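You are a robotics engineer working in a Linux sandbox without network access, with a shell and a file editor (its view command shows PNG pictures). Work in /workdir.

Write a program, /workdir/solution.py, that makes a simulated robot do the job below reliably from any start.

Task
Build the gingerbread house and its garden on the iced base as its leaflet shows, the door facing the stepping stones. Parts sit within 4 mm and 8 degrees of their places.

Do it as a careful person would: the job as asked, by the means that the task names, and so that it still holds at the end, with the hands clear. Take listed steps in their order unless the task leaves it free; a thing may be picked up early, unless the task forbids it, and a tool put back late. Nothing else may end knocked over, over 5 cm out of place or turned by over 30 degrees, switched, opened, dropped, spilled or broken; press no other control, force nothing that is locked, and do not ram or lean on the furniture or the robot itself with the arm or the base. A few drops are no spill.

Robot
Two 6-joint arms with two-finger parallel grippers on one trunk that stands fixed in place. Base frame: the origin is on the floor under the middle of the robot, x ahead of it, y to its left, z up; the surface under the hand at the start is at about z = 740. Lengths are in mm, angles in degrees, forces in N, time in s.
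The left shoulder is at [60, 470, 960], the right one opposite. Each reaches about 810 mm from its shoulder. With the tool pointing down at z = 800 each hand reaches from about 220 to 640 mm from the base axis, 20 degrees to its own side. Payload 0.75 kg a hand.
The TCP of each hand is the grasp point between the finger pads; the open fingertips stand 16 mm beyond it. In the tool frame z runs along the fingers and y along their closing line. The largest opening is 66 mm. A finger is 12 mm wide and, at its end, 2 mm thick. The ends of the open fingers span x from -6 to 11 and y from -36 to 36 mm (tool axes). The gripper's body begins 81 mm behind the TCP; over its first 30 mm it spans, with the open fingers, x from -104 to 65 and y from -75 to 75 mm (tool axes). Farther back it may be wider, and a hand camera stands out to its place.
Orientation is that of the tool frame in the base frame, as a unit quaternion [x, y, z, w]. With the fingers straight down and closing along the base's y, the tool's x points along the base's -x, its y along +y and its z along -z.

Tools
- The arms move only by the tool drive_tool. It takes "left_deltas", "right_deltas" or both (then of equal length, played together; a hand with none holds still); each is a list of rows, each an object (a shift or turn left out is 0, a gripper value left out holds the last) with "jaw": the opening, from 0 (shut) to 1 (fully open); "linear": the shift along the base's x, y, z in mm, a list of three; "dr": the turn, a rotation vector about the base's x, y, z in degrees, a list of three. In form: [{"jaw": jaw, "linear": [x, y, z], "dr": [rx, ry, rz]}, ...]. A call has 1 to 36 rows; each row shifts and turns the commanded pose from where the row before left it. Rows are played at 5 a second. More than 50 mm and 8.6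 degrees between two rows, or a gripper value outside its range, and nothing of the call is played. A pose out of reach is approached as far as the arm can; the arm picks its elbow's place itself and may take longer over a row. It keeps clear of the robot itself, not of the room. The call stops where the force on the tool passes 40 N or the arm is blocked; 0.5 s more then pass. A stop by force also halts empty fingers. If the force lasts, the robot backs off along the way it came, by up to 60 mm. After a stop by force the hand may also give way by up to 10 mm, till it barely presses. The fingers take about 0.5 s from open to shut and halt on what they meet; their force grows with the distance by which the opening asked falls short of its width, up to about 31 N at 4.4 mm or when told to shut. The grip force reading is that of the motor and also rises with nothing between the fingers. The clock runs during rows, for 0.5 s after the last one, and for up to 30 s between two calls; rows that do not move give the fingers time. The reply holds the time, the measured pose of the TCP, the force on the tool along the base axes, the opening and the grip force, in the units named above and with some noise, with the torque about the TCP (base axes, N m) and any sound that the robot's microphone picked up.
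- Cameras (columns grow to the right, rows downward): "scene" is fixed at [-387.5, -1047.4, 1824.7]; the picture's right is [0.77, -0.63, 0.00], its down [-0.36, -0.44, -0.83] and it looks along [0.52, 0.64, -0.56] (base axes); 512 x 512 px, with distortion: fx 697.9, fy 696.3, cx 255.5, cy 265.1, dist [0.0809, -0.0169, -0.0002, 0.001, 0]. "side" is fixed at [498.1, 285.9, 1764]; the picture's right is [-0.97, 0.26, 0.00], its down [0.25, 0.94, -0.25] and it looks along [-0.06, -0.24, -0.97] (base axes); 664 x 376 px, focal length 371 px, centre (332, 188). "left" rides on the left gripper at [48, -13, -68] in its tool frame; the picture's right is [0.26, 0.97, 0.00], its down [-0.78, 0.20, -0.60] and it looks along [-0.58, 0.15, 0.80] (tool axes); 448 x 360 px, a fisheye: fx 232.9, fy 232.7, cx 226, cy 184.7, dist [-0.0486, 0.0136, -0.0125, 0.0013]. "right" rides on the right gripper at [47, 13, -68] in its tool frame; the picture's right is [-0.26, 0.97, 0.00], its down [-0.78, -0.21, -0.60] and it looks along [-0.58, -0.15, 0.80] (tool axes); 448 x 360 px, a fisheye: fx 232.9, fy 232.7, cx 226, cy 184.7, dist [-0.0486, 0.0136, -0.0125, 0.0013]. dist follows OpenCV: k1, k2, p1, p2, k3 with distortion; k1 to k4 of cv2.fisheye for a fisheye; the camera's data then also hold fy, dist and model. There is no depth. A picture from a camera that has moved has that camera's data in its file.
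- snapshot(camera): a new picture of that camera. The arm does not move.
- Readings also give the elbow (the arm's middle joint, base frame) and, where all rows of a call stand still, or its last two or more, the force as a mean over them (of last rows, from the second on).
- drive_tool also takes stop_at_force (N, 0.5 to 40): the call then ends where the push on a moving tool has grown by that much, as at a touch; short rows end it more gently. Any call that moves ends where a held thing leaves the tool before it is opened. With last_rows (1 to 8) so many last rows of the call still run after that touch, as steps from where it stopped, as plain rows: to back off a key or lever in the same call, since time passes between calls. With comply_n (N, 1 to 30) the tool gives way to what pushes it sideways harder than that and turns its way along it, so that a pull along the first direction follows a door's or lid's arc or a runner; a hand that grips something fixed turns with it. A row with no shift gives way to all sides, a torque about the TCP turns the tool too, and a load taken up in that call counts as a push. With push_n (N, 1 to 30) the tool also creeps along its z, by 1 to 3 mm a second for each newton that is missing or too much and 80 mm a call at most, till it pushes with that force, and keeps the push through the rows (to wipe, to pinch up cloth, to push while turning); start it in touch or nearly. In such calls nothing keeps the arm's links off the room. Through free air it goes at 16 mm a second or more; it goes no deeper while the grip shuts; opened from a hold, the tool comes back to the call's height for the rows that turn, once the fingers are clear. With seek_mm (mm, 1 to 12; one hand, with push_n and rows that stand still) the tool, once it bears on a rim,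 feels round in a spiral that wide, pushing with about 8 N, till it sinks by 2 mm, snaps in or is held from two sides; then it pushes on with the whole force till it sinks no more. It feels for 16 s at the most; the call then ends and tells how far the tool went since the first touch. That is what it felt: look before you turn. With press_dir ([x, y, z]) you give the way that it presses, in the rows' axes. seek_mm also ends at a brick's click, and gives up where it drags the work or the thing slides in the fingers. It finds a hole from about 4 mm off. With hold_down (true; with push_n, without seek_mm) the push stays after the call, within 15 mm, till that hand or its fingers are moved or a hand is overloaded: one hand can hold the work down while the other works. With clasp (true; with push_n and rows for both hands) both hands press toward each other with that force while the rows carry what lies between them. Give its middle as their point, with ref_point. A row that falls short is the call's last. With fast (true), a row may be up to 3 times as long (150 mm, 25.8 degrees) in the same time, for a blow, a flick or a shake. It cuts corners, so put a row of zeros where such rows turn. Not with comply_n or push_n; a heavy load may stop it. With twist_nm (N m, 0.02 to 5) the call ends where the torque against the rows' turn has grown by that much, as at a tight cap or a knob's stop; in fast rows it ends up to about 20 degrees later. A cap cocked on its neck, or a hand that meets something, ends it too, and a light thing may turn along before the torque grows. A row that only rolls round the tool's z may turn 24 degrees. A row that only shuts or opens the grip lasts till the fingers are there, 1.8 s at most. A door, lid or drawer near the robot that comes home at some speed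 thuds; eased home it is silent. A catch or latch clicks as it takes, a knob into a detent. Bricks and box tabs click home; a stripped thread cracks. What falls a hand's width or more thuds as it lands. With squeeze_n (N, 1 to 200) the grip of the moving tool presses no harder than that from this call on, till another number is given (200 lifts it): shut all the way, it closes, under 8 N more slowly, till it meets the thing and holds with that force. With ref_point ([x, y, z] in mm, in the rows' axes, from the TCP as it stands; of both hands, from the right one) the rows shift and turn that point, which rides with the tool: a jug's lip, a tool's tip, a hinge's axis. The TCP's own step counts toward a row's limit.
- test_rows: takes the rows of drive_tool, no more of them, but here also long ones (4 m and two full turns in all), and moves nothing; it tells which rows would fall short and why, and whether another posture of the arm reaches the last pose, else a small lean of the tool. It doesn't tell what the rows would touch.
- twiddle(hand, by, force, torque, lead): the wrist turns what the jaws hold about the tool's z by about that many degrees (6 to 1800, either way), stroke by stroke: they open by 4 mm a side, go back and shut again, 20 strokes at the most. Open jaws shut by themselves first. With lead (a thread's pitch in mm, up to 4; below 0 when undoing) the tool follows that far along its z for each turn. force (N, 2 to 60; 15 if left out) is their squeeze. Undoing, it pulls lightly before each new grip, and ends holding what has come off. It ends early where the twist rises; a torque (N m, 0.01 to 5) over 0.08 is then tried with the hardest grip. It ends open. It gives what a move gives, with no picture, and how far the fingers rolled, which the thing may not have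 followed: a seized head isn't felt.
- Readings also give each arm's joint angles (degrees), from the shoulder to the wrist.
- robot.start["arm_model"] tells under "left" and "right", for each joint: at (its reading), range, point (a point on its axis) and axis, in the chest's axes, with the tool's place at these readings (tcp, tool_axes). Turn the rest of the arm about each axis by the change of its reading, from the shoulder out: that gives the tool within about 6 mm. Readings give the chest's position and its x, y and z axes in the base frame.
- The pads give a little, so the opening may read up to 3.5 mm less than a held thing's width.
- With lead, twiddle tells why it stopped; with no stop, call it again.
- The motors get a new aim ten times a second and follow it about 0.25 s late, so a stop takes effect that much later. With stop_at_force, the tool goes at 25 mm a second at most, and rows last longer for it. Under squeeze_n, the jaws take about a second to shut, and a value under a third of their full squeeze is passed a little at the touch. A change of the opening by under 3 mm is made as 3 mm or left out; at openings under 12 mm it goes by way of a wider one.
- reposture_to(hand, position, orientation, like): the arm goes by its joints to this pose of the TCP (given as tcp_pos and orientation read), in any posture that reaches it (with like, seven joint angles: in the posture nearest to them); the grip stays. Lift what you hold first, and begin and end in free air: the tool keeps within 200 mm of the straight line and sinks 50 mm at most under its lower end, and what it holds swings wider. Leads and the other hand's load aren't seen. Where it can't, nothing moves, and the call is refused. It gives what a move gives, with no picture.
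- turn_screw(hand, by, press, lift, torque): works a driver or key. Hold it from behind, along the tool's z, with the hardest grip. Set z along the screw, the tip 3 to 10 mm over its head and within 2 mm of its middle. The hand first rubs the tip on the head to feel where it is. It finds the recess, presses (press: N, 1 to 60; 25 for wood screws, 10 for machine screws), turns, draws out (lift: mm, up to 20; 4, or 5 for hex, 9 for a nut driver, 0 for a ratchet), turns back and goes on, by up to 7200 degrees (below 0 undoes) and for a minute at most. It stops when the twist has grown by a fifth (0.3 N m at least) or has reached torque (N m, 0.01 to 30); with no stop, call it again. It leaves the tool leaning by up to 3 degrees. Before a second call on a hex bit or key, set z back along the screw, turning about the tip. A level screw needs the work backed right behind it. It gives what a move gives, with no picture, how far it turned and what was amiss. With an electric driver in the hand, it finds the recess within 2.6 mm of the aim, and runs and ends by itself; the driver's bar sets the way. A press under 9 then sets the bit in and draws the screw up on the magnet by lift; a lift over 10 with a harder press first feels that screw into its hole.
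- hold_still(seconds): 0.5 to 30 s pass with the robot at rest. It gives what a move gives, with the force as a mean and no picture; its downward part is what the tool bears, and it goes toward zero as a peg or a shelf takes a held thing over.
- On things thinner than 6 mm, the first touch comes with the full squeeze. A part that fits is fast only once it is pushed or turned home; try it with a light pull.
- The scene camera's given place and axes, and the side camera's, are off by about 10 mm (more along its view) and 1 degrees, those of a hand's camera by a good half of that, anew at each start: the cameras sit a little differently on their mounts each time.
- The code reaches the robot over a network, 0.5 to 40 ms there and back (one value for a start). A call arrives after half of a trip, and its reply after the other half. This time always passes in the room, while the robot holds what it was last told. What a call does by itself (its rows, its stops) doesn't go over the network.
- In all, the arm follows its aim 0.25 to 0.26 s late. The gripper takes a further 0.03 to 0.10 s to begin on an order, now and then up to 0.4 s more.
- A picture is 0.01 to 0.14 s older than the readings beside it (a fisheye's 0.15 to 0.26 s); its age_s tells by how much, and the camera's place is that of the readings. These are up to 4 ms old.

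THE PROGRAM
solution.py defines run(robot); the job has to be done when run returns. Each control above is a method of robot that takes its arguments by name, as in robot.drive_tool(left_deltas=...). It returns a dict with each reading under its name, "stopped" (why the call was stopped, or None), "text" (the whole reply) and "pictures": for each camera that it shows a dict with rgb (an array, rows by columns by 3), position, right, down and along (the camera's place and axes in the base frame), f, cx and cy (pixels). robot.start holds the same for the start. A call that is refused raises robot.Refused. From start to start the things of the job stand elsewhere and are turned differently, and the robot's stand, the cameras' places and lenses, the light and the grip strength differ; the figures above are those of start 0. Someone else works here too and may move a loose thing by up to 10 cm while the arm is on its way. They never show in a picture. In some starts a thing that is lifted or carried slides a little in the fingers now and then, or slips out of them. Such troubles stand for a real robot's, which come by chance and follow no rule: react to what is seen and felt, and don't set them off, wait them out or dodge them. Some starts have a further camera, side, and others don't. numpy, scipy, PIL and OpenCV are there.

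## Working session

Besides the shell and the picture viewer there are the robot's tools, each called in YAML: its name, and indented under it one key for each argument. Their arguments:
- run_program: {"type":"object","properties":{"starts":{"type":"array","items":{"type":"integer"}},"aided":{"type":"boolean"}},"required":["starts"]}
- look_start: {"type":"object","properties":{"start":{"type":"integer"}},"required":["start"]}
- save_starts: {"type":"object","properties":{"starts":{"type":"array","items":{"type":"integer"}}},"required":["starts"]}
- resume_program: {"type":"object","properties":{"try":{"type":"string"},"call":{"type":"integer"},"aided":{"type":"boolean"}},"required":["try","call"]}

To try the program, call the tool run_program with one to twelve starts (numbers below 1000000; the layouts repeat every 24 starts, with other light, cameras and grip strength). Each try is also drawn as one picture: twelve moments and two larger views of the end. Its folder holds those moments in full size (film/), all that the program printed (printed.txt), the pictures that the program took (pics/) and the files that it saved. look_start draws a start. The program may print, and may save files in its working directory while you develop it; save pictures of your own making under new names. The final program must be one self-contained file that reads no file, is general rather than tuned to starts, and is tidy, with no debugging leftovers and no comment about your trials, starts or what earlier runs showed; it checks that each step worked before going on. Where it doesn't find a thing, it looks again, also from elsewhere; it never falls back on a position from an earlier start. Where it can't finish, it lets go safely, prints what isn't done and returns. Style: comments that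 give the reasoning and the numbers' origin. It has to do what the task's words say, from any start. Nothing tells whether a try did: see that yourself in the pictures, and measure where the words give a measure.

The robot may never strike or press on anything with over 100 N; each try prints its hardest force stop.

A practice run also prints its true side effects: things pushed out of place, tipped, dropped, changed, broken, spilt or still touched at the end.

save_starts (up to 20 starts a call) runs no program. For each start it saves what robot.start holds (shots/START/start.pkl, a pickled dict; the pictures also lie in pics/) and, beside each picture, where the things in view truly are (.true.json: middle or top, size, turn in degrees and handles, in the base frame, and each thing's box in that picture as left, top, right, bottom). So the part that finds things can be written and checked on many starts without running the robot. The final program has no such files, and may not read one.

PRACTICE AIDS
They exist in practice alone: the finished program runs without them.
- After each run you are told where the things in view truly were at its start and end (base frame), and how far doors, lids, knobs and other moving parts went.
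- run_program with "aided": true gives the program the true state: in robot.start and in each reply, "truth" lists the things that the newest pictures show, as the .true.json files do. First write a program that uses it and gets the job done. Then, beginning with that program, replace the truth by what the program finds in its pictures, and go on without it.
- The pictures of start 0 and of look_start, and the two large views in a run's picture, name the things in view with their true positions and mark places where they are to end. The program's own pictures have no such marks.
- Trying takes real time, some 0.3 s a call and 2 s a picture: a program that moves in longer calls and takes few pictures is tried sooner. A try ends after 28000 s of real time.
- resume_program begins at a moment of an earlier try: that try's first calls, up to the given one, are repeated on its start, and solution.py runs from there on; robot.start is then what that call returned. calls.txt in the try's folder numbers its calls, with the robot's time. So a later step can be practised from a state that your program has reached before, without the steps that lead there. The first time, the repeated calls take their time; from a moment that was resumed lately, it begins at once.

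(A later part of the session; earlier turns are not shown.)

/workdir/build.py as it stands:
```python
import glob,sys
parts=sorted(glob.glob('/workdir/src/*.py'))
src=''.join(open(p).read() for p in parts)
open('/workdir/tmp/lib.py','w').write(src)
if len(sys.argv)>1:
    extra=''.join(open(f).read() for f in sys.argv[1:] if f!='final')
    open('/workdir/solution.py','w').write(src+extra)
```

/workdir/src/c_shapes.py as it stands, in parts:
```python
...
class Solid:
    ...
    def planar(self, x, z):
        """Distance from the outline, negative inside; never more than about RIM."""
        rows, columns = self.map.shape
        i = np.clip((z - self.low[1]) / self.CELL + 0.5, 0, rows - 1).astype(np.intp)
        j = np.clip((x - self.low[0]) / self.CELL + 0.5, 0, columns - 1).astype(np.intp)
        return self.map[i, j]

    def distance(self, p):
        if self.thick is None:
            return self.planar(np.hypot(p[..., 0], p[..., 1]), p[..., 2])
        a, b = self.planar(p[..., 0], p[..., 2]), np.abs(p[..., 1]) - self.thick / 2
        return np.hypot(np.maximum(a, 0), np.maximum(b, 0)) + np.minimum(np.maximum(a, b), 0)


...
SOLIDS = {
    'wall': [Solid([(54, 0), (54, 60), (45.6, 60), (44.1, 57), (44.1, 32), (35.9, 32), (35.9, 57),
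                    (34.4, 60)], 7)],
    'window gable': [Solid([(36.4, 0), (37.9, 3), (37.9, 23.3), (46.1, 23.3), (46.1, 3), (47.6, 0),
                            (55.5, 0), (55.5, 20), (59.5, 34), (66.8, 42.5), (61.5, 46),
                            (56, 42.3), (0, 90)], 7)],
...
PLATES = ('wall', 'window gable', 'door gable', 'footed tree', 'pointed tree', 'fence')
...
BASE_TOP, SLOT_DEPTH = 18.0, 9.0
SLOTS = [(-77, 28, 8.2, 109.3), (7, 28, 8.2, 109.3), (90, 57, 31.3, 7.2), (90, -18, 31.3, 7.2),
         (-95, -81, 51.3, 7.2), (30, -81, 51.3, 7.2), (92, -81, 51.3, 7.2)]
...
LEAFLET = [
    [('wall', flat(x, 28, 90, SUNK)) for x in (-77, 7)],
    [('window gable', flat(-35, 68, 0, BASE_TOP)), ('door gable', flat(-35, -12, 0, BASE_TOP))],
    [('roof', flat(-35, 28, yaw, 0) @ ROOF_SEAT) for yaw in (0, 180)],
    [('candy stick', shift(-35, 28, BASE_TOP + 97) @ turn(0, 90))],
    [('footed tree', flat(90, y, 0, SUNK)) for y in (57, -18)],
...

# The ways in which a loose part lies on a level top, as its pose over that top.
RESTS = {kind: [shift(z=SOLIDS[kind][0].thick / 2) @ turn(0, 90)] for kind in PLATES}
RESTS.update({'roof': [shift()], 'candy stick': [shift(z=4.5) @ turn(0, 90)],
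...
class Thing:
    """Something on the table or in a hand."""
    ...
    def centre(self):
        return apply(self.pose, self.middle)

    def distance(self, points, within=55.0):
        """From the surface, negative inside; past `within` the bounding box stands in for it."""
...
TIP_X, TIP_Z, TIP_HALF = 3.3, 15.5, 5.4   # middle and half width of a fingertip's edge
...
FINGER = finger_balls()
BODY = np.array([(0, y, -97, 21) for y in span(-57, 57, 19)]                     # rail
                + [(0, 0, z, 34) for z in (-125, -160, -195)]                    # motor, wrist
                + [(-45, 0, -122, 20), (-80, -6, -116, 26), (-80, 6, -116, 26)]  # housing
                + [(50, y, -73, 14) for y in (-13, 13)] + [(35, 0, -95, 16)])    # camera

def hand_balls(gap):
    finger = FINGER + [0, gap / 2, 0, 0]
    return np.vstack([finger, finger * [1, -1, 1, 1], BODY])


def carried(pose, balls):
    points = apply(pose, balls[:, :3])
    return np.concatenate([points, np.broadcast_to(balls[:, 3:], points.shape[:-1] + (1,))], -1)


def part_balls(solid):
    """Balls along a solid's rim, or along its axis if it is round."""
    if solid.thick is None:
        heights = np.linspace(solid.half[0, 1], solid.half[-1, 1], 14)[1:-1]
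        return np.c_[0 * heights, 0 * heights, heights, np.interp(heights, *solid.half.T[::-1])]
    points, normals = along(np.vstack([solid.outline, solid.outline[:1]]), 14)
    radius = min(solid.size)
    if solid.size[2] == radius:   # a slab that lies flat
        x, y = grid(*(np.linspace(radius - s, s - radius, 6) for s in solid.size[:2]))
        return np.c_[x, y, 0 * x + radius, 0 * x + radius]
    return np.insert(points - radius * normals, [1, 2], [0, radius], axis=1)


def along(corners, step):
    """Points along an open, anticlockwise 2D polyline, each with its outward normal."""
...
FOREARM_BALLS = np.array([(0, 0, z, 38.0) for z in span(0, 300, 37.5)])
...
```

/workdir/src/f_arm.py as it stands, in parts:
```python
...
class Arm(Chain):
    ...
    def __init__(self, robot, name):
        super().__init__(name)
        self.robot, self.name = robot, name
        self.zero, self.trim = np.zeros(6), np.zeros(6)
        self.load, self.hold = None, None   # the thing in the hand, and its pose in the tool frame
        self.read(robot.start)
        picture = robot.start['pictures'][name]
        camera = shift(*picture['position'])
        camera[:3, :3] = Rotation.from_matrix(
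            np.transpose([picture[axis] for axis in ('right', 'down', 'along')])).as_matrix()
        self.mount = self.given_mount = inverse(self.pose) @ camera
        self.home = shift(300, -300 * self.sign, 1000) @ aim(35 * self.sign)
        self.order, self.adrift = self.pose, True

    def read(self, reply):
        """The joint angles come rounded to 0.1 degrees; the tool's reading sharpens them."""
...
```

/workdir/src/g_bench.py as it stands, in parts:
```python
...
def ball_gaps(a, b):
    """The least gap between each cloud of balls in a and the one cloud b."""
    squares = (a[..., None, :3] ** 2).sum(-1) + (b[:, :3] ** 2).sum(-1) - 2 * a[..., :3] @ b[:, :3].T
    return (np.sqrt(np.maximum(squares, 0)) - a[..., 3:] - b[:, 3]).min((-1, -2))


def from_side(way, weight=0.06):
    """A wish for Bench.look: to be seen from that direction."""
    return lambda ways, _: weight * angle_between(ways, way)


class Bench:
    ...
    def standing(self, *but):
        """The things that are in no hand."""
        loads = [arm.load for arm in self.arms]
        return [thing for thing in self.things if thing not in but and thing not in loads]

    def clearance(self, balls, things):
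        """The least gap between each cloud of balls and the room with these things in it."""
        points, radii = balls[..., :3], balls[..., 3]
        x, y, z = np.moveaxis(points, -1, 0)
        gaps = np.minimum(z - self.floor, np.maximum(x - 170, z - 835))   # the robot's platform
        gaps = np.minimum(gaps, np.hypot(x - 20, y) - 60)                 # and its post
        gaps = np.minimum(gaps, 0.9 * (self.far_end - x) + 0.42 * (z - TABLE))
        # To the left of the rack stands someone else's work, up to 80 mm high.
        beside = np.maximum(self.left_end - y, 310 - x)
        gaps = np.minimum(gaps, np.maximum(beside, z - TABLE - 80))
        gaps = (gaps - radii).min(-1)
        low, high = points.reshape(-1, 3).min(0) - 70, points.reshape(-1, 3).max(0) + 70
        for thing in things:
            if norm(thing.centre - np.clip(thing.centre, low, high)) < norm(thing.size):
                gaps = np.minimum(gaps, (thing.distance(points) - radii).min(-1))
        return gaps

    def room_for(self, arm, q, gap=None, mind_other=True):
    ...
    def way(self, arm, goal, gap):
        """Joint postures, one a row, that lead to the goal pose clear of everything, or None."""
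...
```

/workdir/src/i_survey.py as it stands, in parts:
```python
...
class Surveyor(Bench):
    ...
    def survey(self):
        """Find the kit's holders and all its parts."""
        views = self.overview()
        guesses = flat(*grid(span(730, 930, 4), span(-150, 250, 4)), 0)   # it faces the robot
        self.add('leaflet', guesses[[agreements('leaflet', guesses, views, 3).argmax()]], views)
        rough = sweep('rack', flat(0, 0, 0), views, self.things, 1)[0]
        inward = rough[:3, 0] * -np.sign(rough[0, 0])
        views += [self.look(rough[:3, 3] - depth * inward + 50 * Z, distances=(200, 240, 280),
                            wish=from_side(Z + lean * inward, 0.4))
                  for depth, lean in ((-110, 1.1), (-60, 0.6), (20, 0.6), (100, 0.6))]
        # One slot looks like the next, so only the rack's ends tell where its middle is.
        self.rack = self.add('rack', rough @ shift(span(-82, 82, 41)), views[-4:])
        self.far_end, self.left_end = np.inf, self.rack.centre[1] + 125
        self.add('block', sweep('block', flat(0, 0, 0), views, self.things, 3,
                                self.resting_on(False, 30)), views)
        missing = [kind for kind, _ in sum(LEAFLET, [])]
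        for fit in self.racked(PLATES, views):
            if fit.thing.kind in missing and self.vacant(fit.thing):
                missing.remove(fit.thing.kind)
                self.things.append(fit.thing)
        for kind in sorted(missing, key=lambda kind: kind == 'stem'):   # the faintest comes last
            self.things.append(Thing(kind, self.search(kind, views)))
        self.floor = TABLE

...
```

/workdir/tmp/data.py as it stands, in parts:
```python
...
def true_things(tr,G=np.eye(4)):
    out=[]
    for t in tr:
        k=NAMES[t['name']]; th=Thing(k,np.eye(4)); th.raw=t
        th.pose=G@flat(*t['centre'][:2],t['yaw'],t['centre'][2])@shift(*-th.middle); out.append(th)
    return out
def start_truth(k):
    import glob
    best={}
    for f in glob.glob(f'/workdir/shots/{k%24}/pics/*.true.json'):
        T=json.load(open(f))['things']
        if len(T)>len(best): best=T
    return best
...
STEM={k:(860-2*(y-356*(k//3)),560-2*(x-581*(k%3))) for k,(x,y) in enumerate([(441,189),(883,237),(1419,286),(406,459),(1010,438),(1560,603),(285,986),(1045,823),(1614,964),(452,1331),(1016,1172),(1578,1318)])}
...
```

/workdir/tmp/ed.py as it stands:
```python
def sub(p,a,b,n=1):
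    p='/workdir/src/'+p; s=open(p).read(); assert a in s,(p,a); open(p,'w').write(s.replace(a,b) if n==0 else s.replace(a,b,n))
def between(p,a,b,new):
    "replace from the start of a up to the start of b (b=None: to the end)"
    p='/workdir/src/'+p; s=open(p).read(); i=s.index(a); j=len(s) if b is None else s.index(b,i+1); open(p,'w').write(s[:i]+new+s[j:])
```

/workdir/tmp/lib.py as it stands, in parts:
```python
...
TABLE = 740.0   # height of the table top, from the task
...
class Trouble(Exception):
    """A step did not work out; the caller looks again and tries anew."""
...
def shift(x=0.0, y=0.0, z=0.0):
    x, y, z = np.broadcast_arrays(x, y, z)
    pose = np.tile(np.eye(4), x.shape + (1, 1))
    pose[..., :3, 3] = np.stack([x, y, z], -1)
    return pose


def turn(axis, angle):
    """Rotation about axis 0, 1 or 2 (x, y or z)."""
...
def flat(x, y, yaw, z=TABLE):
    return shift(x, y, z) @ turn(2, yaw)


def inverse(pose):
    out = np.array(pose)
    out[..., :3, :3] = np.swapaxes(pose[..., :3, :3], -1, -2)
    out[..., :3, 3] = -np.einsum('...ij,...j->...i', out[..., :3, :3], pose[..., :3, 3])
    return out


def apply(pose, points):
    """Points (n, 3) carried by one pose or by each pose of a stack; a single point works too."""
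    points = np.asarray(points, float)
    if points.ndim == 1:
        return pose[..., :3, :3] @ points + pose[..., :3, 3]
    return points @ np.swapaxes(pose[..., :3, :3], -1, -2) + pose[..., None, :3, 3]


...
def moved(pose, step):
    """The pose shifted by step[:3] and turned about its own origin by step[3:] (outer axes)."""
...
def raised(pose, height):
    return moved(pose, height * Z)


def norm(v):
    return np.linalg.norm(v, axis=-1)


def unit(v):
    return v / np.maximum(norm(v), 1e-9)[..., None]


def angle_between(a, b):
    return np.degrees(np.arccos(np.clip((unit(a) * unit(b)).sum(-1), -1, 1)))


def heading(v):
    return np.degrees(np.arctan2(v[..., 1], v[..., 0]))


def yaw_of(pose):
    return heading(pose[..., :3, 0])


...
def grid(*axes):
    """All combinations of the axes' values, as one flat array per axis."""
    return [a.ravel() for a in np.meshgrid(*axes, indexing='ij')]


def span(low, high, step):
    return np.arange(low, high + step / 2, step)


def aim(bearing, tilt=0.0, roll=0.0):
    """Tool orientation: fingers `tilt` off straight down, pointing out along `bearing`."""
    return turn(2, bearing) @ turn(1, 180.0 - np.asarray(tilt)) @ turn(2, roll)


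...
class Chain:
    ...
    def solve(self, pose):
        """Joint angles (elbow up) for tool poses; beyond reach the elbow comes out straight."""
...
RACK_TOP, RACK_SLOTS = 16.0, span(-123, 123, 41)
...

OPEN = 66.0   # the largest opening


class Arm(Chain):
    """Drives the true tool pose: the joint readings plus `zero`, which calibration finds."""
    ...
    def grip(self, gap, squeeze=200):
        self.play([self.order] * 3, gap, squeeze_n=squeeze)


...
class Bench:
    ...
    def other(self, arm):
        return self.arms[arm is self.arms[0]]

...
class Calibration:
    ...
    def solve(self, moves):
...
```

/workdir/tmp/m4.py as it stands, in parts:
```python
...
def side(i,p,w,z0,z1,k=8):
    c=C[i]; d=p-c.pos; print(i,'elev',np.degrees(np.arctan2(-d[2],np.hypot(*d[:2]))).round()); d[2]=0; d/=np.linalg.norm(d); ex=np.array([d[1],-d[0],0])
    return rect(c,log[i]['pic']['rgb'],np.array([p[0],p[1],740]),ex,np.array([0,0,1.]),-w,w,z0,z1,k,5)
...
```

```bash
cd /workdir; cat > src/j_grasps.py <<'E'


# ---------------------------------------------------------------------------------------------
# The ways to hold each kind
# ---------------------------------------------------------------------------------------------

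# The turns that leave a part looking the same.
SPINS = turn(2, span(0, 345, 15))
SYMMETRY = {kind: turn(2, [0, 180]) for kind in PLATES}
SYMMETRY.update({'roof': shift()[None], 'lollipop': SPINS, 'stem': SPINS, 'cap': SPINS,
                 'candy stick': np.vstack([SPINS, SPINS @ turn(0, 180)])})


def fingertips(past=0.0):
    """Turns a frame into a tool pose whose fingertips reach `past` beyond that frame's origin."""
    return shift(-TIP_X, 0, np.asarray(past) - TIP_Z)


class Grasps:
    """Tool poses in a part's frame, with the part's width there and a cost for a poor hold.

    Each stands for all that its part's symmetry makes of it, as the hand cannot tell those apart.
    """

    def __init__(self, kind, *sets):
        tools, widths, costs = (np.concatenate(column) for column in zip(*sets))
        balls = carried(tools, hand_balls(widths + 6))
        free = (Thing(kind, shift()).distance(balls[..., :3], 20) - balls[..., 3]).min(-1) > 0.5
        self.kind, self.tools, self.widths, self.costs = kind, tools[free], widths[free], costs[free]

    def around(self, pose):
        """The tool poses at a part, by grasp and by symmetry."""
        return pose @ SYMMETRY[self.kind] @ self.tools[:, None]


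def by_faces(solid):
    """A plate between the pads, from any side. Off its middle, a push turns it in the grip."""
    step = max(solid.size[0] / 4, 6.5)
    tilts = np.r_[span(-60, 60, 10), span(80, 280, 20)]
    x, z, tilt, roll = grid(step * np.arange(4), span(6, 2 * solid.size[2], 0.8 * step), tilts,
                            (0, 180))
    tools = shift(x, 0, z) @ aim(0, tilt, roll) @ fingertips()
    across, back = grid((-4, 0, 4), (1, 5, 9, 13, 17))
    pad = apply(tools, np.c_[TIP_X + across, 0 * back, TIP_Z - back])
    inside = solid.planar(pad[..., 0], pad[..., 2]) < 0
    cover, root = inside.mean(1), apply(tools, [TIP_X, 0, TIP_Z - 30])
    keep = (cover > 0.55) & (inside[:, back < 6].mean(1) > 0.8)
    keep &= solid.planar(root[:, 0], root[:, 2]) > -3   # no deeper than the hand backs off
    costs = 4 * (1 - cover) + np.abs(pad[..., 0].mean(1)) / 12
    return tools[keep], np.full(keep.sum(), solid.thick), costs[keep]


def by_rim(solid):
    """A plate that has fallen flat, between two places on its rim that face each other."""
    points, normals = along(np.vstack([solid.outline, solid.outline[:1]]), 6)
    i, j = np.nonzero(norm(points[:, None] - points) > 0)
    line = points[i] - points[j]
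    slant = np.maximum(angle_between(line, normals[i]), angle_between(-line, normals[j]))
    middle = (points[i] + points[j]) / 2
    costs = 6 + slant / 6 + norm(middle - solid.centre[::2]) / 10
    good = np.flatnonzero((slant < 24) & (norm(line) < OPEN - 5) & (middle[:, 0] >= 0)
                          & (solid.planar(*middle.T) < -2))
    pick, tilt = grid(good[np.argsort(costs[good])[:40]], (-30, -15, 0, 15, 30))
    past = solid.thick / 2 - 1 - TIP_HALF * np.abs(np.sin(np.radians(tilt)))
    frames = shift(middle[pick, 0], 0, middle[pick, 1]) @ turn(0, 90)
    tools = frames @ aim(heading(line[pick]) - 90, tilt) @ fingertips(past)
    return (np.vstack([tools, tools @ shift(2 * TIP_X) @ turn(2, 180)]),
            np.tile(norm(line[pick]), 2), np.tile(costs[pick], 2))


def about_axis(width, heights, pasts, tilts, bearings=(0,), rolls=(0, 180)):
    """A round part, at these heights on its axis. The farther past that, the safer the hold."""
    height, past, bearing, tilt, roll = grid(heights, pasts, bearings, tilts, rolls)
    tools = shift(z=height) @ aim(bearing, tilt, roll) @ fingertips(past)
    return tools, np.full(len(tools), width), 0.4 * (max(pasts) - past) + 0.02 * np.abs(height)


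GRASPS = {kind: Grasps(kind, by_faces(SOLIDS[kind][0]), by_rim(SOLIDS[kind][0])) for kind in PLATES}
GRASPS.update({kind: Grasps(kind, about_axis(*how)) for kind, how in {
    'roof': (18.6, [15], [3, 5], span(0, 50, 10), span(0, 345, 15)),
    'candy stick': (9.0, [0, -22], [1, 2.5, 4], span(40, 140, 10)),
    'lollipop': (23.0, [0], [4, 7], span(0, 100, 10), [0], span(0, 330, 30)),
    'stem': (17.0, [18, 22], [3, 6], span(0, 130, 10)),
    'cap': (28.0, [5], [1, 2, 3], span(0, 180, 10))}.items()})
E
cd tmp; cat > p.py <<'E'
from ed import *
between('c_shapes.py',"def hand_balls","def carried","""HAND_BALLS = np.vstack([FINGER, FINGER * [1, -1, 1, 1], BODY])
OPEN = 66.0   # the largest opening


def hand_balls(gap):
    \"\"\"The balls at one opening, or at each of many.\"\"\"
    sides = np.repeat([0.5, -0.5, 0], [len(FINGER), len(FINGER), len(BODY)])
    return HAND_BALLS + np.multiply.outer(gap, np.outer(sides, [0, 1, 0, 0]))


""")
between('c_shapes.py',"def carried","def part_balls","""def carried(pose, balls):
    points = apply(pose, balls[..., :3])
    return np.concatenate([points, np.broadcast_to(balls[..., 3:], points.shape[:-1] + (1,))], -1)


""")
sub('f_arm.py',"OPEN = 66.0   # the largest opening\n\n\n","")
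E
python3 p.py; cd ..; python3 build.py; cd tmp; time python3 -c "
from lib import *
for k,g in GRASPS.items(): print(k,len(g.tools),(g.costs>=6).sum(),np.unique(g.widths.round()))
"
```

```text
wall 762 400 [ 7. 60. 61.]
window gable 360 86 [ 7.  9. 10. 55. 57. 59.]
door gable 503 236 [ 7. 26. 36. 37. 38. 40. 43. 44.]
footed tree 738 36 [ 6. 30. 40. 41.]
pointed tree 592 18 [ 6. 19.]
fence 890 344 [ 6. 11. 50. 52.]
roof 576 0 [19.]
candy stick 132 0 [9.]
lollipop 218 0 [23.]
stem 112 0 [17.]
cap 114 0 [28.]
real	0m0.511s
user	0m0.623s
sys	0m0.052s
```

```bash
cd /workdir; cat > src/k_plan.py <<'E'


# ---------------------------------------------------------------------------------------------
# Planning: which hand takes a part and how, and where the holders must stand for that
# ---------------------------------------------------------------------------------------------
# Costs are in rough units of risk; an endless cost means that it cannot be done.

BACK = 42.0   # the hand comes and goes along its fingers from this far
HAND_OVER, RELAY = 6.0, 9.0
# How high over its seat a part can first catch on something: the depth of the slots and holes,
# the height of the walls and of the footed trees, the gables' hooks, the stem's pin.
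ENTRY = {kind: SLOT_DEPTH for kind in RESTS}
ENTRY.update({'window gable': 51.0, 'door gable': 51.0, 'pointed tree': 57.0, 'cap': 9.6,
              'roof': 5.0, 'candy stick': 5.0})


def strain(arm, tools, rise=25.0):
    """The cost of working at tool poses, by how near the joints come to their limits."""
    costs = np.full(tools.shape[:-2], np.inf)
    steep = tools[..., 2, 2] < -0.4   # any flatter and the wrist would touch the table
    tools = tools[steep]
    slack = np.min([arm.slack(poses) for poses in
                    (tools, tools @ shift(z=-BACK), raised(tools, rise))], axis=0)
    costs[steep] = np.where(slack > 0, 7 * np.exp(-slack / 12) + 2 + 2 * tools[:, 2, 2], np.inf)
    return costs


def crowding(tools, widths, things, clearance=gap_to):
    """The cost of working at tool poses, by how near the slightly opened hand comes to things.

    Fingertips may all but touch what a part lies on; the hand's body keeps 6 mm more.
    """
    balls = carried(tools, hand_balls(widths + 7))
    balls[..., -len(BODY):, 3] += 6
    gaps = clearance(balls, things) if len(tools) else np.zeros(0)
    return np.where(gaps > 0.3, 4 * np.exp(-gaps / 2.5), np.inf)


def best_pass(held, width, grasps, costs):
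    """The cheapest grasp for the other hand that keeps clear of a hand at `held` on the part."""
    tools = grasps.around(shift())
    costs = np.where(angle_between(tools[..., :3, 2], held[:3, 2]) > 55, costs[:, None], np.inf)
    giver = carried(held, hand_balls(width + 16))
    giver[-len(BODY):, 3] += 8
    order = np.argsort(costs, axis=None)[:min(np.isfinite(costs).sum(), 600)]
    for batch in np.array_split(order, len(order) // 40 + 1) if len(order) else []:
        rows, columns = np.unravel_index(batch, costs.shape)
        gaps = ball_gaps(carried(tools[rows, columns], hand_balls(grasps.widths[rows] + 16)), giver)
        total = np.where(gaps > 3.5, costs[rows, columns] + 4 * np.exp(-gaps / 5), np.inf)
        if np.isfinite(total.min()):
            row, column = rows[total.argmin()], columns[total.argmin()]
            return total.min(), tools[row, column], grasps.widths[row]
    return np.inf, None, None


def swept(holder, step):
    """Points on a holder's rim all along a shift."""
    x, y = SOLIDS[holder.kind][0].size[:2]
    rim = along(np.array([(x, -y), (x, y), (-x, y), (-x, -y), (x, -y)]), 12)[0]
    rim = np.vstack([rim, np.transpose(grid((-x, x), (-y, y)))])
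    rim = apply(holder.pose, np.insert(rim, 2, 3, axis=1))
    return rim + np.linspace(0, 1, int(norm(step) / 12) + 2)[:, None, None] * step


class Planner(Surveyor):
    def __init__(self, robot):
        super().__init__(robot)
        self.seatings = self.ways_to_seat()

    @staticmethod
    def ways_to_seat():
        """For each part of the leaflet: its grasps, in the base's frame, that the rest leaves free."""
        built, seatings = [Thing('base', shift())], []
        for kind, seat in PARTS:
            grasps = GRASPS[kind]
            tools = grasps.around(seat)
            rows, columns = np.nonzero(tools[..., 2, 2] < -0.55)
            costs = crowding(tools[rows, columns], grasps.widths[rows], built) + grasps.costs[rows]
            keep = np.flatnonzero(costs < costs.min() + 4)
            keep = np.random.default_rng(0).permutation(keep)[:220]   # a sample tells enough
            seatings.append((rows[keep], tools[rows, columns][keep], costs[keep]))
            built.append(Thing(kind, seat))
        return seatings

    def loose(self, kind):
        return [thing for thing in self.standing() if thing.kind == kind and thing.seat is None]

    def effort(self, arm, tools, widths, but, rise=25.0):
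        """The cost for an arm to work at tool poses among all standing things but one."""
        costs = strain(arm, tools, rise)
        able = np.isfinite(costs)
        costs[able] += crowding(tools[able], np.broadcast_to(widths, able.shape)[able],
                                self.standing(but), self.clearance)
        return costs

    def offers(self, arm, kind, pose, but=None, rise=25.0):
        """The costs, by grasp and symmetry, for an arm to hold a part at a pose."""
        grasps = GRASPS[kind]
        return grasps.costs[:, None] + self.effort(arm, grasps.around(pose),
                                                   grasps.widths[:, None], but, rise)

    def seat_costs(self, kind, seat):
        """For each arm, the cost of seating a part with each grasp."""
        return {arm: self.offers(arm, kind, self.base.pose @ seat, rise=ENTRY[kind] + 25).min(1)
                for arm in self.arms}

    def plan_pick(self, things, seat_costs):
        """The cheapest way to get one of these parts on its way: (thing, arm, grasp, width)."""
        best = (np.inf, None)
        for thing, arm in itertools.product(things, self.arms):
            grasps, costs = GRASPS[thing.kind], self.offers(arm, thing.kind, thing.pose, thing)
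            tools = grasps.around(shift())[np.arange(len(costs)), costs.argmin(1)]
            costs, passed = costs.min(1), seat_costs[self.other(arm)]
            least = min(each.min() for each in seat_costs.values())
            totals = costs + np.minimum(
                seat_costs[arm], least + (3 * HAND_OVER if thing.kind in PLATES else RELAY))
            for row in np.argsort(costs)[:160] if thing.kind in PLATES else []:
                if costs[row] + HAND_OVER + passed.min() >= min(totals.min(), best[0]):
                    break
                totals[row] = min(totals[row], costs[row] + HAND_OVER
                                  + best_pass(tools[row], grasps.widths[row], grasps, passed)[0])
            row = totals.argmin()
            if totals[row] < best[0]:
                best = totals[row], (thing, arm, tools[row], grasps.widths[row])
        return best[1]

    def plan_seating(self, arm, pose):
        """The cost of putting the load down at a pose, and the like pose that suits its hold best."""
        poses = pose @ SYMMETRY[arm.load.kind]
        costs = self.effort(arm, poses @ inverse(arm.hold), arm.width, None,
                            ENTRY[arm.load.kind] + 15)
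        return costs.min(), poses[costs.argmin()]

    def plan_pass(self, arm, seat_costs):
        """The other hand's grasp on the load: one that seats it, or else lets it be passed back."""
        grasps, held = GRASPS[arm.load.kind], inverse(arm.hold)
        _, tool, width = best_pass(held, arm.width, grasps, seat_costs[self.other(arm)])
        costs = grasps.costs.copy()
        for _ in range(40 if tool is None else 0):
            _, tool, width = best_pass(held, arm.width, grasps, costs)
            if tool is None or best_pass(tool, width, grasps, seat_costs[arm])[1] is not None:
                break
            like = angle_between(grasps.around(shift())[..., :3, 2], tool[:3, 2]).min(1) < 5
            costs[like] = np.inf
        if tool is None:
            raise Trouble(f'the {arm.load.kind} cannot be passed on')
        return tool, width

    def plan_meeting(self, arm, grasp, width):
        """Where a hand holds its load out for the other's grasp: low, and not over the house."""
        taker = self.other(arm)
        x, y, z, bearing, tilt, roll = grid((270, 350, 430, 510), span(-180, 180, 90), (880, 940),
                                            span(15, 105, 30), (30, 50, 70, 90), span(0, 330, 30))
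        gives = shift(x, y, z) @ aim(-arm.sign * -bearing, tilt, roll)
        takes = gives @ arm.hold @ grasp
        slack = np.min([each.slack(poses @ shift(z=-back)) for back in (0, BACK + 15)
                        for each, poses in ((arm, gives), (taker, takes))], axis=0)
        costs = 7 * np.exp(-slack / 12) + (z - 880) / 60
        costs += 3 * (self.base.distance(np.c_[x, y, 0 * z + TABLE + 9], 30) < 30)
        costs += np.abs(arm.solve(gives) - arm.q).max(1) / 90
        for i in np.argsort(np.where(slack > 3, costs, np.inf))[:min((slack > 3).sum(), 400)]:
            giving = arm.balls(arm.solve(gives[i]))
            taking = taker.balls(taker.solve(takes[i] @ shift(z=[0, -BACK - 15])), width + 16)
            forearms = len(FOREARM_BALLS)
            if min(self.clearance(giving, self.standing()),
                   self.clearance(taking, self.standing()).min(),
                   ball_gaps(taking[:, -forearms:], giving).min(),
                   ball_gaps(taking, giving[-forearms:]).min()) > self.ROOMY + 5:
                return gives[i]
        raise Trouble('the hands have nowhere to meet')

    def plan_put_down(self, arm, seat_costs=None, keep_off=()):
        """A free spot for the load, from where it can be taken to its seat (if costs are given)."""
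        load, grasps = arm.load, GRASPS[arm.load.kind]
        x, y = grid(span(230, 680, 30), span(-330, 240, 30))
        spots = np.c_[x, y, 0 * x + TABLE + 8]
        margin = (norm(load.size[:2]) if load.kind == 'roof' else norm(load.size)) + 20
        free = np.all([thing.distance(spots, margin) >= margin
                       for thing in self.standing() + list(keep_off)], axis=0)
        spots = spots[free & (y < self.left_end - margin)]
        takers = [each for each in self.arms if seat_costs and np.isfinite(seat_costs[each]).any()]
        far = [norm(spots - each.shoulder) for each in self.arms]
        remote = np.maximum(far[self.arms.index(arm)], np.min(
            [far[self.arms.index(each)] for each in takers or [arm]], axis=0))
        offers = []
        for spot in spots[np.argsort(np.abs(remote - 520))][:40]:
            for rest, yaw in itertools.product(RESTS[load.kind], span(0, 330, 30)):
                cost, pose = self.plan_seating(arm, flat(*spot[:2], yaw) @ rest)
                if np.isfinite(cost) and takers:
                    cost += min((strain(each, grasps.around(pose)).min(1) + seat_costs[each]).min()
                                for each in takers)
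                if np.isfinite(cost):
                    offers.append((cost + 3 * (rest is not RESTS[load.kind][0]), pose))
            if len(offers) > 25:
                break
        if not offers:
            raise Trouble(f'no free spot for the {load.kind}')
        return min(offers, key=lambda offer: offer[0])[1]

    def riders(self, holder):
        """The things that stand in or lie on a holder."""
        return [thing for thing in self.standing(holder) if thing.kind in RESTS
                and holder.distance(np.r_[thing.centre[:2], TABLE + 9][None], 1)[0] <= 0
                and thing.centre[2] > TABLE + 18]

    def in_the_way(self, holder, step, others):
        """The things that a holder would come too near on a shift."""
        rim, hits = swept(holder, step), []
        for thing in others:
            gaps = thing.distance(np.vstack([rim, rim + 11 * Z]), 30).min(1)
            if gaps.min() < (min(14.0, gaps[0] - 1.5) if thing.kind not in RESTS else 22.0):
                hits.append(thing)
        return hits

    def plan_site(self, holder, costs_at, keep_off=()):
        """The best shift for a holder, and the loose things that must first leave its way."""
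        x, y = grid(span(-300, 60, 20), span(-160, 160, 20))
        steps = np.c_[x, y, 0 * x]
        others = self.standing(holder, *self.riders(holder)) + list(keep_off)
        rims = swept(holder, 0 * Z)[0] + steps[:, None]
        # It stays clear of the robot's platform, of the table's end and of the work on the left.
        steps = steps[(rims[..., 0].min(1) > min(205, rims[len(x) // 2, :, 0].min()))
                      & (rims[..., 1].min(1) > -330)
                      & (holder.centre[1] + y < self.left_end - 110) | (norm(steps) == 0)]
        hits = [self.in_the_way(holder, step, others) if norm(step) else [] for step in steps]
        able = [i for i, hit in enumerate(hits) if all(thing.kind in RESTS for thing in hit)]
        costs = costs_at(shift(*steps[able].T) @ holder.pose) + [
            RELAY * len(hits[i]) + norm(steps[i]) / 40 + 5 * (norm(steps[i]) > 0) for i in able]
        return steps[able[costs.argmin()]], hits[able[costs.argmin()]]

    def rack_costs(self):
        """Gives the cost, for poses of the rack, of taking its plates out. Any miss costs 100."""
        ways = []
        for thing in self.riders(self.rack):
            costs = np.repeat(GRASPS[thing.kind].costs, len(SYMMETRY[thing.kind]))
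            tools = GRASPS[thing.kind].around(thing.pose).reshape(-1, 4, 4)
            widths = np.repeat(GRASPS[thing.kind].widths, len(SYMMETRY[thing.kind]))
            steep = tools[:, 2, 2] < -0.6
            costs = costs[steep] + crowding(tools[steep], widths[steep], [self.rack])
            ways.append(inverse(self.rack.pose) @ tools[steep][costs < costs.min() + 1.5])
        return lambda poses: sum(
            np.minimum(strain(self.arms[0], poses[:, None] @ tools).min(1), 100) for tools in ways)

    def base_costs(self):
        """Gives the cost, for poses of the base, of building the rest. Any miss costs 100."""
        done = [thing.seat for thing in self.things if thing.seat is not None]
        jobs, left = [], {kind: itertools.cycle(self.loose(kind) or [None]) for kind in RESTS}
        for (kind, seat), seating in zip(PARTS, self.seatings):
            if not any(norm(seat[:3, 3] - other[:3, 3]) < 1 for other in done):
                thing = next(left[kind])
                picks = [strain(arm, GRASPS[kind].around(thing.pose)).min(1) if thing else
                         np.zeros(len(GRASPS[kind].costs)) for arm in self.arms]
                detour = min(np.min(picks), 7) + (HAND_OVER if kind in PLATES else RELAY + 6)
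                jobs.append((ENTRY[kind] + 25, seating, np.minimum(picks, detour)))

        def costs_at(poses):
            total = np.zeros(len(poses))
            for rise, (rows, tools, costs), picks in jobs:
                tools = poses[:, None] @ tools
                room = self.clearance(carried(tools, BODY[[0, 6, 9, 12]]), []) > 8
                total += np.min([np.where(room, strain(arm, tools, rise) + costs + pick[rows], 100)
                                 for arm, pick in zip(self.arms, picks)], axis=(0, 2)).clip(0, 100)
            return total
        return costs_at

    def plan_drag(self, holder, step):
        """The arm, and the pose in a free slot, with which to drag a holder by a step."""
        slots = SLOTS if holder is self.base else [(x, 0, 8.2, 186) for x in RACK_SLOTS]
        top = SOLIDS[holder.kind][-1].half[-1, 1]
        tools = []
        for x, y, length, width in slots:
            reach = max(length, width) / 2 - 13
            place, tilt, roll = grid(np.linspace(-reach, reach, int(reach / 5) + 1),
                                     span(-45, 45, 15), (0, 180))
            tools.append(flat(x, y, 90 * (width > length), top) @ shift(place) @ aim(0, tilt, roll))
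        tools = holder.pose @ np.vstack(tools)
        # Pulled off its middle, a holder swings round; pushed from behind, it swerves.
        lever = (tools[:, :3, 3] - holder.centre) @ np.transpose([unit(step), np.cross(Z, unit(step))])
        costs = np.abs(lever[:, 1]) / 6 + np.maximum(-lever[:, 0], 0) / 12
        tools, others = tools @ fingertips(), self.standing(holder)
        costs += crowding(raised(tools, -3), np.zeros(len(tools)), others, self.clearance)
        costs += crowding(moved(tools, step), np.zeros(len(tools)),
                          self.standing(holder, *self.riders(holder)), self.clearance)
        costs = np.array([costs + strain(arm, tools) + strain(arm, moved(tools, step))
                          for arm in self.arms])
        if not np.isfinite(costs.min()):
            raise Trouble(f'no slot of the {holder.kind} is in reach')
        side, best = np.unravel_index(costs.argmin(), costs.shape)
        return self.arms[side], tools[best]
E
cd tmp; cat > p.py <<'E'
from ed import *
sub('c_shapes.py',"\n# The ways in which a loose","PARTS = sum(LEAFLET, [])\n\n# The ways in which a loose")
sub('i_survey.py',"sum(LEAFLET, [])","PARTS")
sub('g_bench.py',"""        gaps = (gaps - radii).min(-1)
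        low, high = points.reshape(-1, 3).min(0) - 70, points.reshape(-1, 3).max(0) + 70
        for thing in things:
            if norm(thing.centre - np.clip(thing.centre, low, high)) < norm(thing.size):
                gaps = np.minimum(gaps, (thing.distance(points) - radii).min(-1))
        return gaps
""","""        return np.minimum((gaps - balls[..., 3]).min(-1), gap_to(balls, things))
""")
sub('g_bench.py',"""        points, radii = balls[..., :3], balls[..., 3]
        x, y, z = np.moveaxis(points, -1, 0)
""","""        x, y, z = np.moveaxis(balls[..., :3], -1, 0)
""")
sub('g_bench.py',"def from_side",'''def gap_to(balls, things):
    """The least gap between each cloud of balls and these things, as far as it is under 30 mm."""
    points, gaps = balls[..., :3], np.full(balls.shape[:-2], 30.0)
    low, high = points.reshape(-1, 3).min(0) - 70, points.reshape(-1, 3).max(0) + 70
    for thing in things:
        if norm(thing.centre - np.clip(thing.centre, low, high)) < norm(thing.size):
            gaps = np.minimum(gaps, (thing.distance(points) - balls[..., 3]).min(-1))
    return gaps


def from_side''')
sub('f_arm.py',"        self.read(robot.start)","        self.width = 0.0   # of that thing, between the pads\n        self.read(robot.start)")
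sub('k_plan.py',"-arm.sign * -bearing","arm.sign * bearing")
E
python3 p.py; cd ..; python3 build.py; cd tmp; cat > world.py <<'E'
from data import *
import sys,time
BLOCK={0:(400,-177,0),2:(442,-238,3),4:(353,-218,-33),6:(456,-231,-1),8:(443,-334,1),10:(412,-330,22),12:(483,-226,1),14:(472,-230,7),18:(446,-443,-2),20:(372,-302,17),22:(452,-166,-1),1:(494,-179,-21),3:(450,-222,0),5:(451,-176,0),7:(491,-289,-1),9:(454,-292,-3),11:(464,-231,0),13:(399,-274,-4),15:(446,-330,0),17:(420,-247,-3),19:(455,-307,4),21:(457,-232,-2),23:(464,-282,7),16:(450,-330,0)}
class R0:
    def __init__(s,k): s.start=pickle.load(open(f'/workdir/shots/{k}/start.pkl','rb'))
def world(k,cls):
    b=cls(R0(k)); T=true_things(start_truth(k)); b.base=T[0]; b.floor=TABLE; b.far_end=np.inf
    for t in T:
        if t.kind=='lollipop': t.pose=flat(*t.raw['centre'][:2],t.raw['yaw']+90)@shift(0,-20,0)@RESTS['lollipop'][0]
    w=sorted([t for t in T if t.kind=='wall'],key=lambda t:t.pose[0,3])[0]
    b.rack=Thing('rack',flat(*w.pose[:2,3],yaw_of(w.pose)+90)); b.left_end=b.rack.centre[1]+125
    B=flat(*BLOCK[k]); st=STEM.get(k,(300,-300))
    b.things=T+[b.rack,Thing('block',B),Thing('candy stick',B@shift(27.5,0,24.5)@turn(0,90)),Thing('cap',B@shift(-18,-68,20)),Thing('stem',flat(*st,0))]
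    return b
def slide(b,h,step):
    for t in b.riders(h)+[h]: t.pose=moved(t.pose,step)
E
cat > pl1.py <<'E'
from world import *
for k in map(int,sys.argv[1:]):
    t0=time.time(); b=world(k,Planner); ghost=Thing('rack',b.rack.pose)
    c=b.rack_costs(); s,h=b.plan_site(b.rack,c); print(k,'rack',b.rack.centre[:2].round(),s[:2],[x.kind for x in h],c(b.rack.pose[None]).round(),c(moved(b.rack.pose,s)[None]).round(),end=' ')
    if norm(s): a,_=b.plan_drag(b.rack,s); slide(b,b.rack,s)
    c=b.base_costs(); s,h=b.plan_site(b.base,c,[ghost]); print('base',b.base.centre[:2].round(),round(yaw_of(b.base.pose)),s[:2],[x.kind for x in h],c(moved(b.base.pose,s)[None]).round(),end=' ')
    try: a,tool=b.plan_drag(b.base,s); print(a.name,apply(inverse(b.base.pose)@tool,[TIP_X,0,TIP_Z])[:2].round(),end=' ')
    except Trouble as e: print(e,end=' ')
    print(round(time.time()-t0))
E
timeout 550 python3 pl1.py $(seq 0 2 23) > o1 2>&1 & timeout 550 python3 pl1.py $(seq 1 2 23) > o2 2>&1; wait; cat o1 o2
```

```text
0 rack [463. 319.] [0. 0.] [] [5.] [5.] base [505.  56.] 179 [-160.    0.] [] [104.] left [ 7. -3.] 3
2 rack [464. 318.] [0. 0.] [] [6.] [6.] base [472.  41.] 86 [-140.  -20.] ['stem'] [90.] left [ 7. -3.] 2
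4 rack [536. 318.] [0. 0.] [] [11.] [11.] base [506.  42.] 92 [-180.    0.] ['lollipop'] [95.] left [ 7. 59.] 2
6 rack [462. 342.] [0. 0.] [] [6.] [6.] base [509.  30.] -94 [-180.   60.] ['stem'] [75.] left [ 7. -3.] 3
8 rack [539. 187.] [-140.    0.] [] [113.] [5.] base [552. -70.] -90 [-240.    0.] ['roof', 'lollipop'] [94.] right [  7. -14.] 3
10 rack [487. 214.] [0. 0.] [] [10.] [10.] base [509. -70.] -90 [-200.    0.] ['lollipop', 'lollipop'] [100.] right [  7. -14.] 3
12 rack [584. 294.] [-140.    0.] [] [209.] [5.] base [566.  28.] -84 [-240.    0.] ['lollipop', 'lollipop'] [91.] left [ 17. -81.] 3
14 rack [492. 326.] [0. 0.] [] [6.] [6.] base [538.  37.] -93 [-220.    0.] ['roof'] [84.] left [  7. -14.] 3
16 rack [566. 185.] [-160.    0.] [] [211.] [5.] base [ 632. -109.] -96 [-40.  20.] [] [365.] right [  7. -14.] 3
18 rack [517. 110.] [-140.    0.] [] [115.] [6.] base [ 535. -165.] -90 [0. 0.] [] [102.] right [105. -81.] 3
20 rack [509. 231.] [0. 0.] [] [11.] [11.] base [538. -41.] -3 [-180.   40.] ['lollipop'] [94.] right [-77.   7.] 3
22 rack [510. 388.] [0. 0.] [] [7.] [7.] base [539.  89.] -86 [-200.    0.] ['lollipop', 'lollipop'] [82.] left [  7. -14.] 3
1 rack [495. 310.] [0. 0.] [] [8.] [8.] base [556.  67.] 174 [-200.    0.] ['lollipop', 'stem'] [80.] left [ 87. -18.] 3
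3 rack [467. 318.] [0. 0.] [] [6.] [6.] base [449.  77.] 180 [-100.  -40.] [] [89.] left [7. 7.] 3
5 rack [486. 367.] [0. 0.] [] [6.] [6.] base [544.  73.] -89 [-220.   20.] ['lollipop', 'lollipop'] [72.] left [  7. -14.] 3
7 rack [570. 287.] [-120.    0.] [] [111.] [5.] base [552. -20.] 22 [-180.   20.] [] [101.] left [-77.  49.] 3
9 rack [533. 222.] [-100.    0.] [] [109.] [5.] base [447.  -7.] 178 [-100.    0.] [] [90.] right [ 7. -3.] 3
11 rack [444. 262.] [0. 0.] [] [6.] [6.] base [556. -12.] 2 [-200.    0.] ['lollipop', 'roof'] [93.] right [-77.  -3.] 3
13 rack [532. 215.] [-120.    0.] [] [208.] [5.] base [527. -49.] -179 [-180.   20.] ['lollipop'] [79.] right [ 87. -18.] 3
15 rack [478. 223.] [0. 0.] [] [7.] [7.] base [531. -86.] 175 [-180.   80.] [] [93.] right [ 7. -3.] 3
17 rack [507. 317.] [0. 0.] [] [8.] [8.] base [537.  42.] -89 [-220.  -20.] ['lollipop', 'lollipop'] [94.] left [  7. -14.] 3
19 rack [497. 226.] [0. 0.] [] [9.] [9.] base [536. -48.] -90 [-220.   20.] ['lollipop', 'lollipop'] [101.] right [  7. -14.] 3
21 rack [524. 330.] [-80.   0.] [] [107.] [6.] base [538.  41.] -88 [-220.   40.] ['lollipop'] [77.] left [  7. -14.] 3
23 rack [494. 272.] [0. 0.] [] [8.] [8.] base [563. -21.] -92 [-240.   40.] ['roof', 'lollipop'] [74.] right [ 17. -81.] 3
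```

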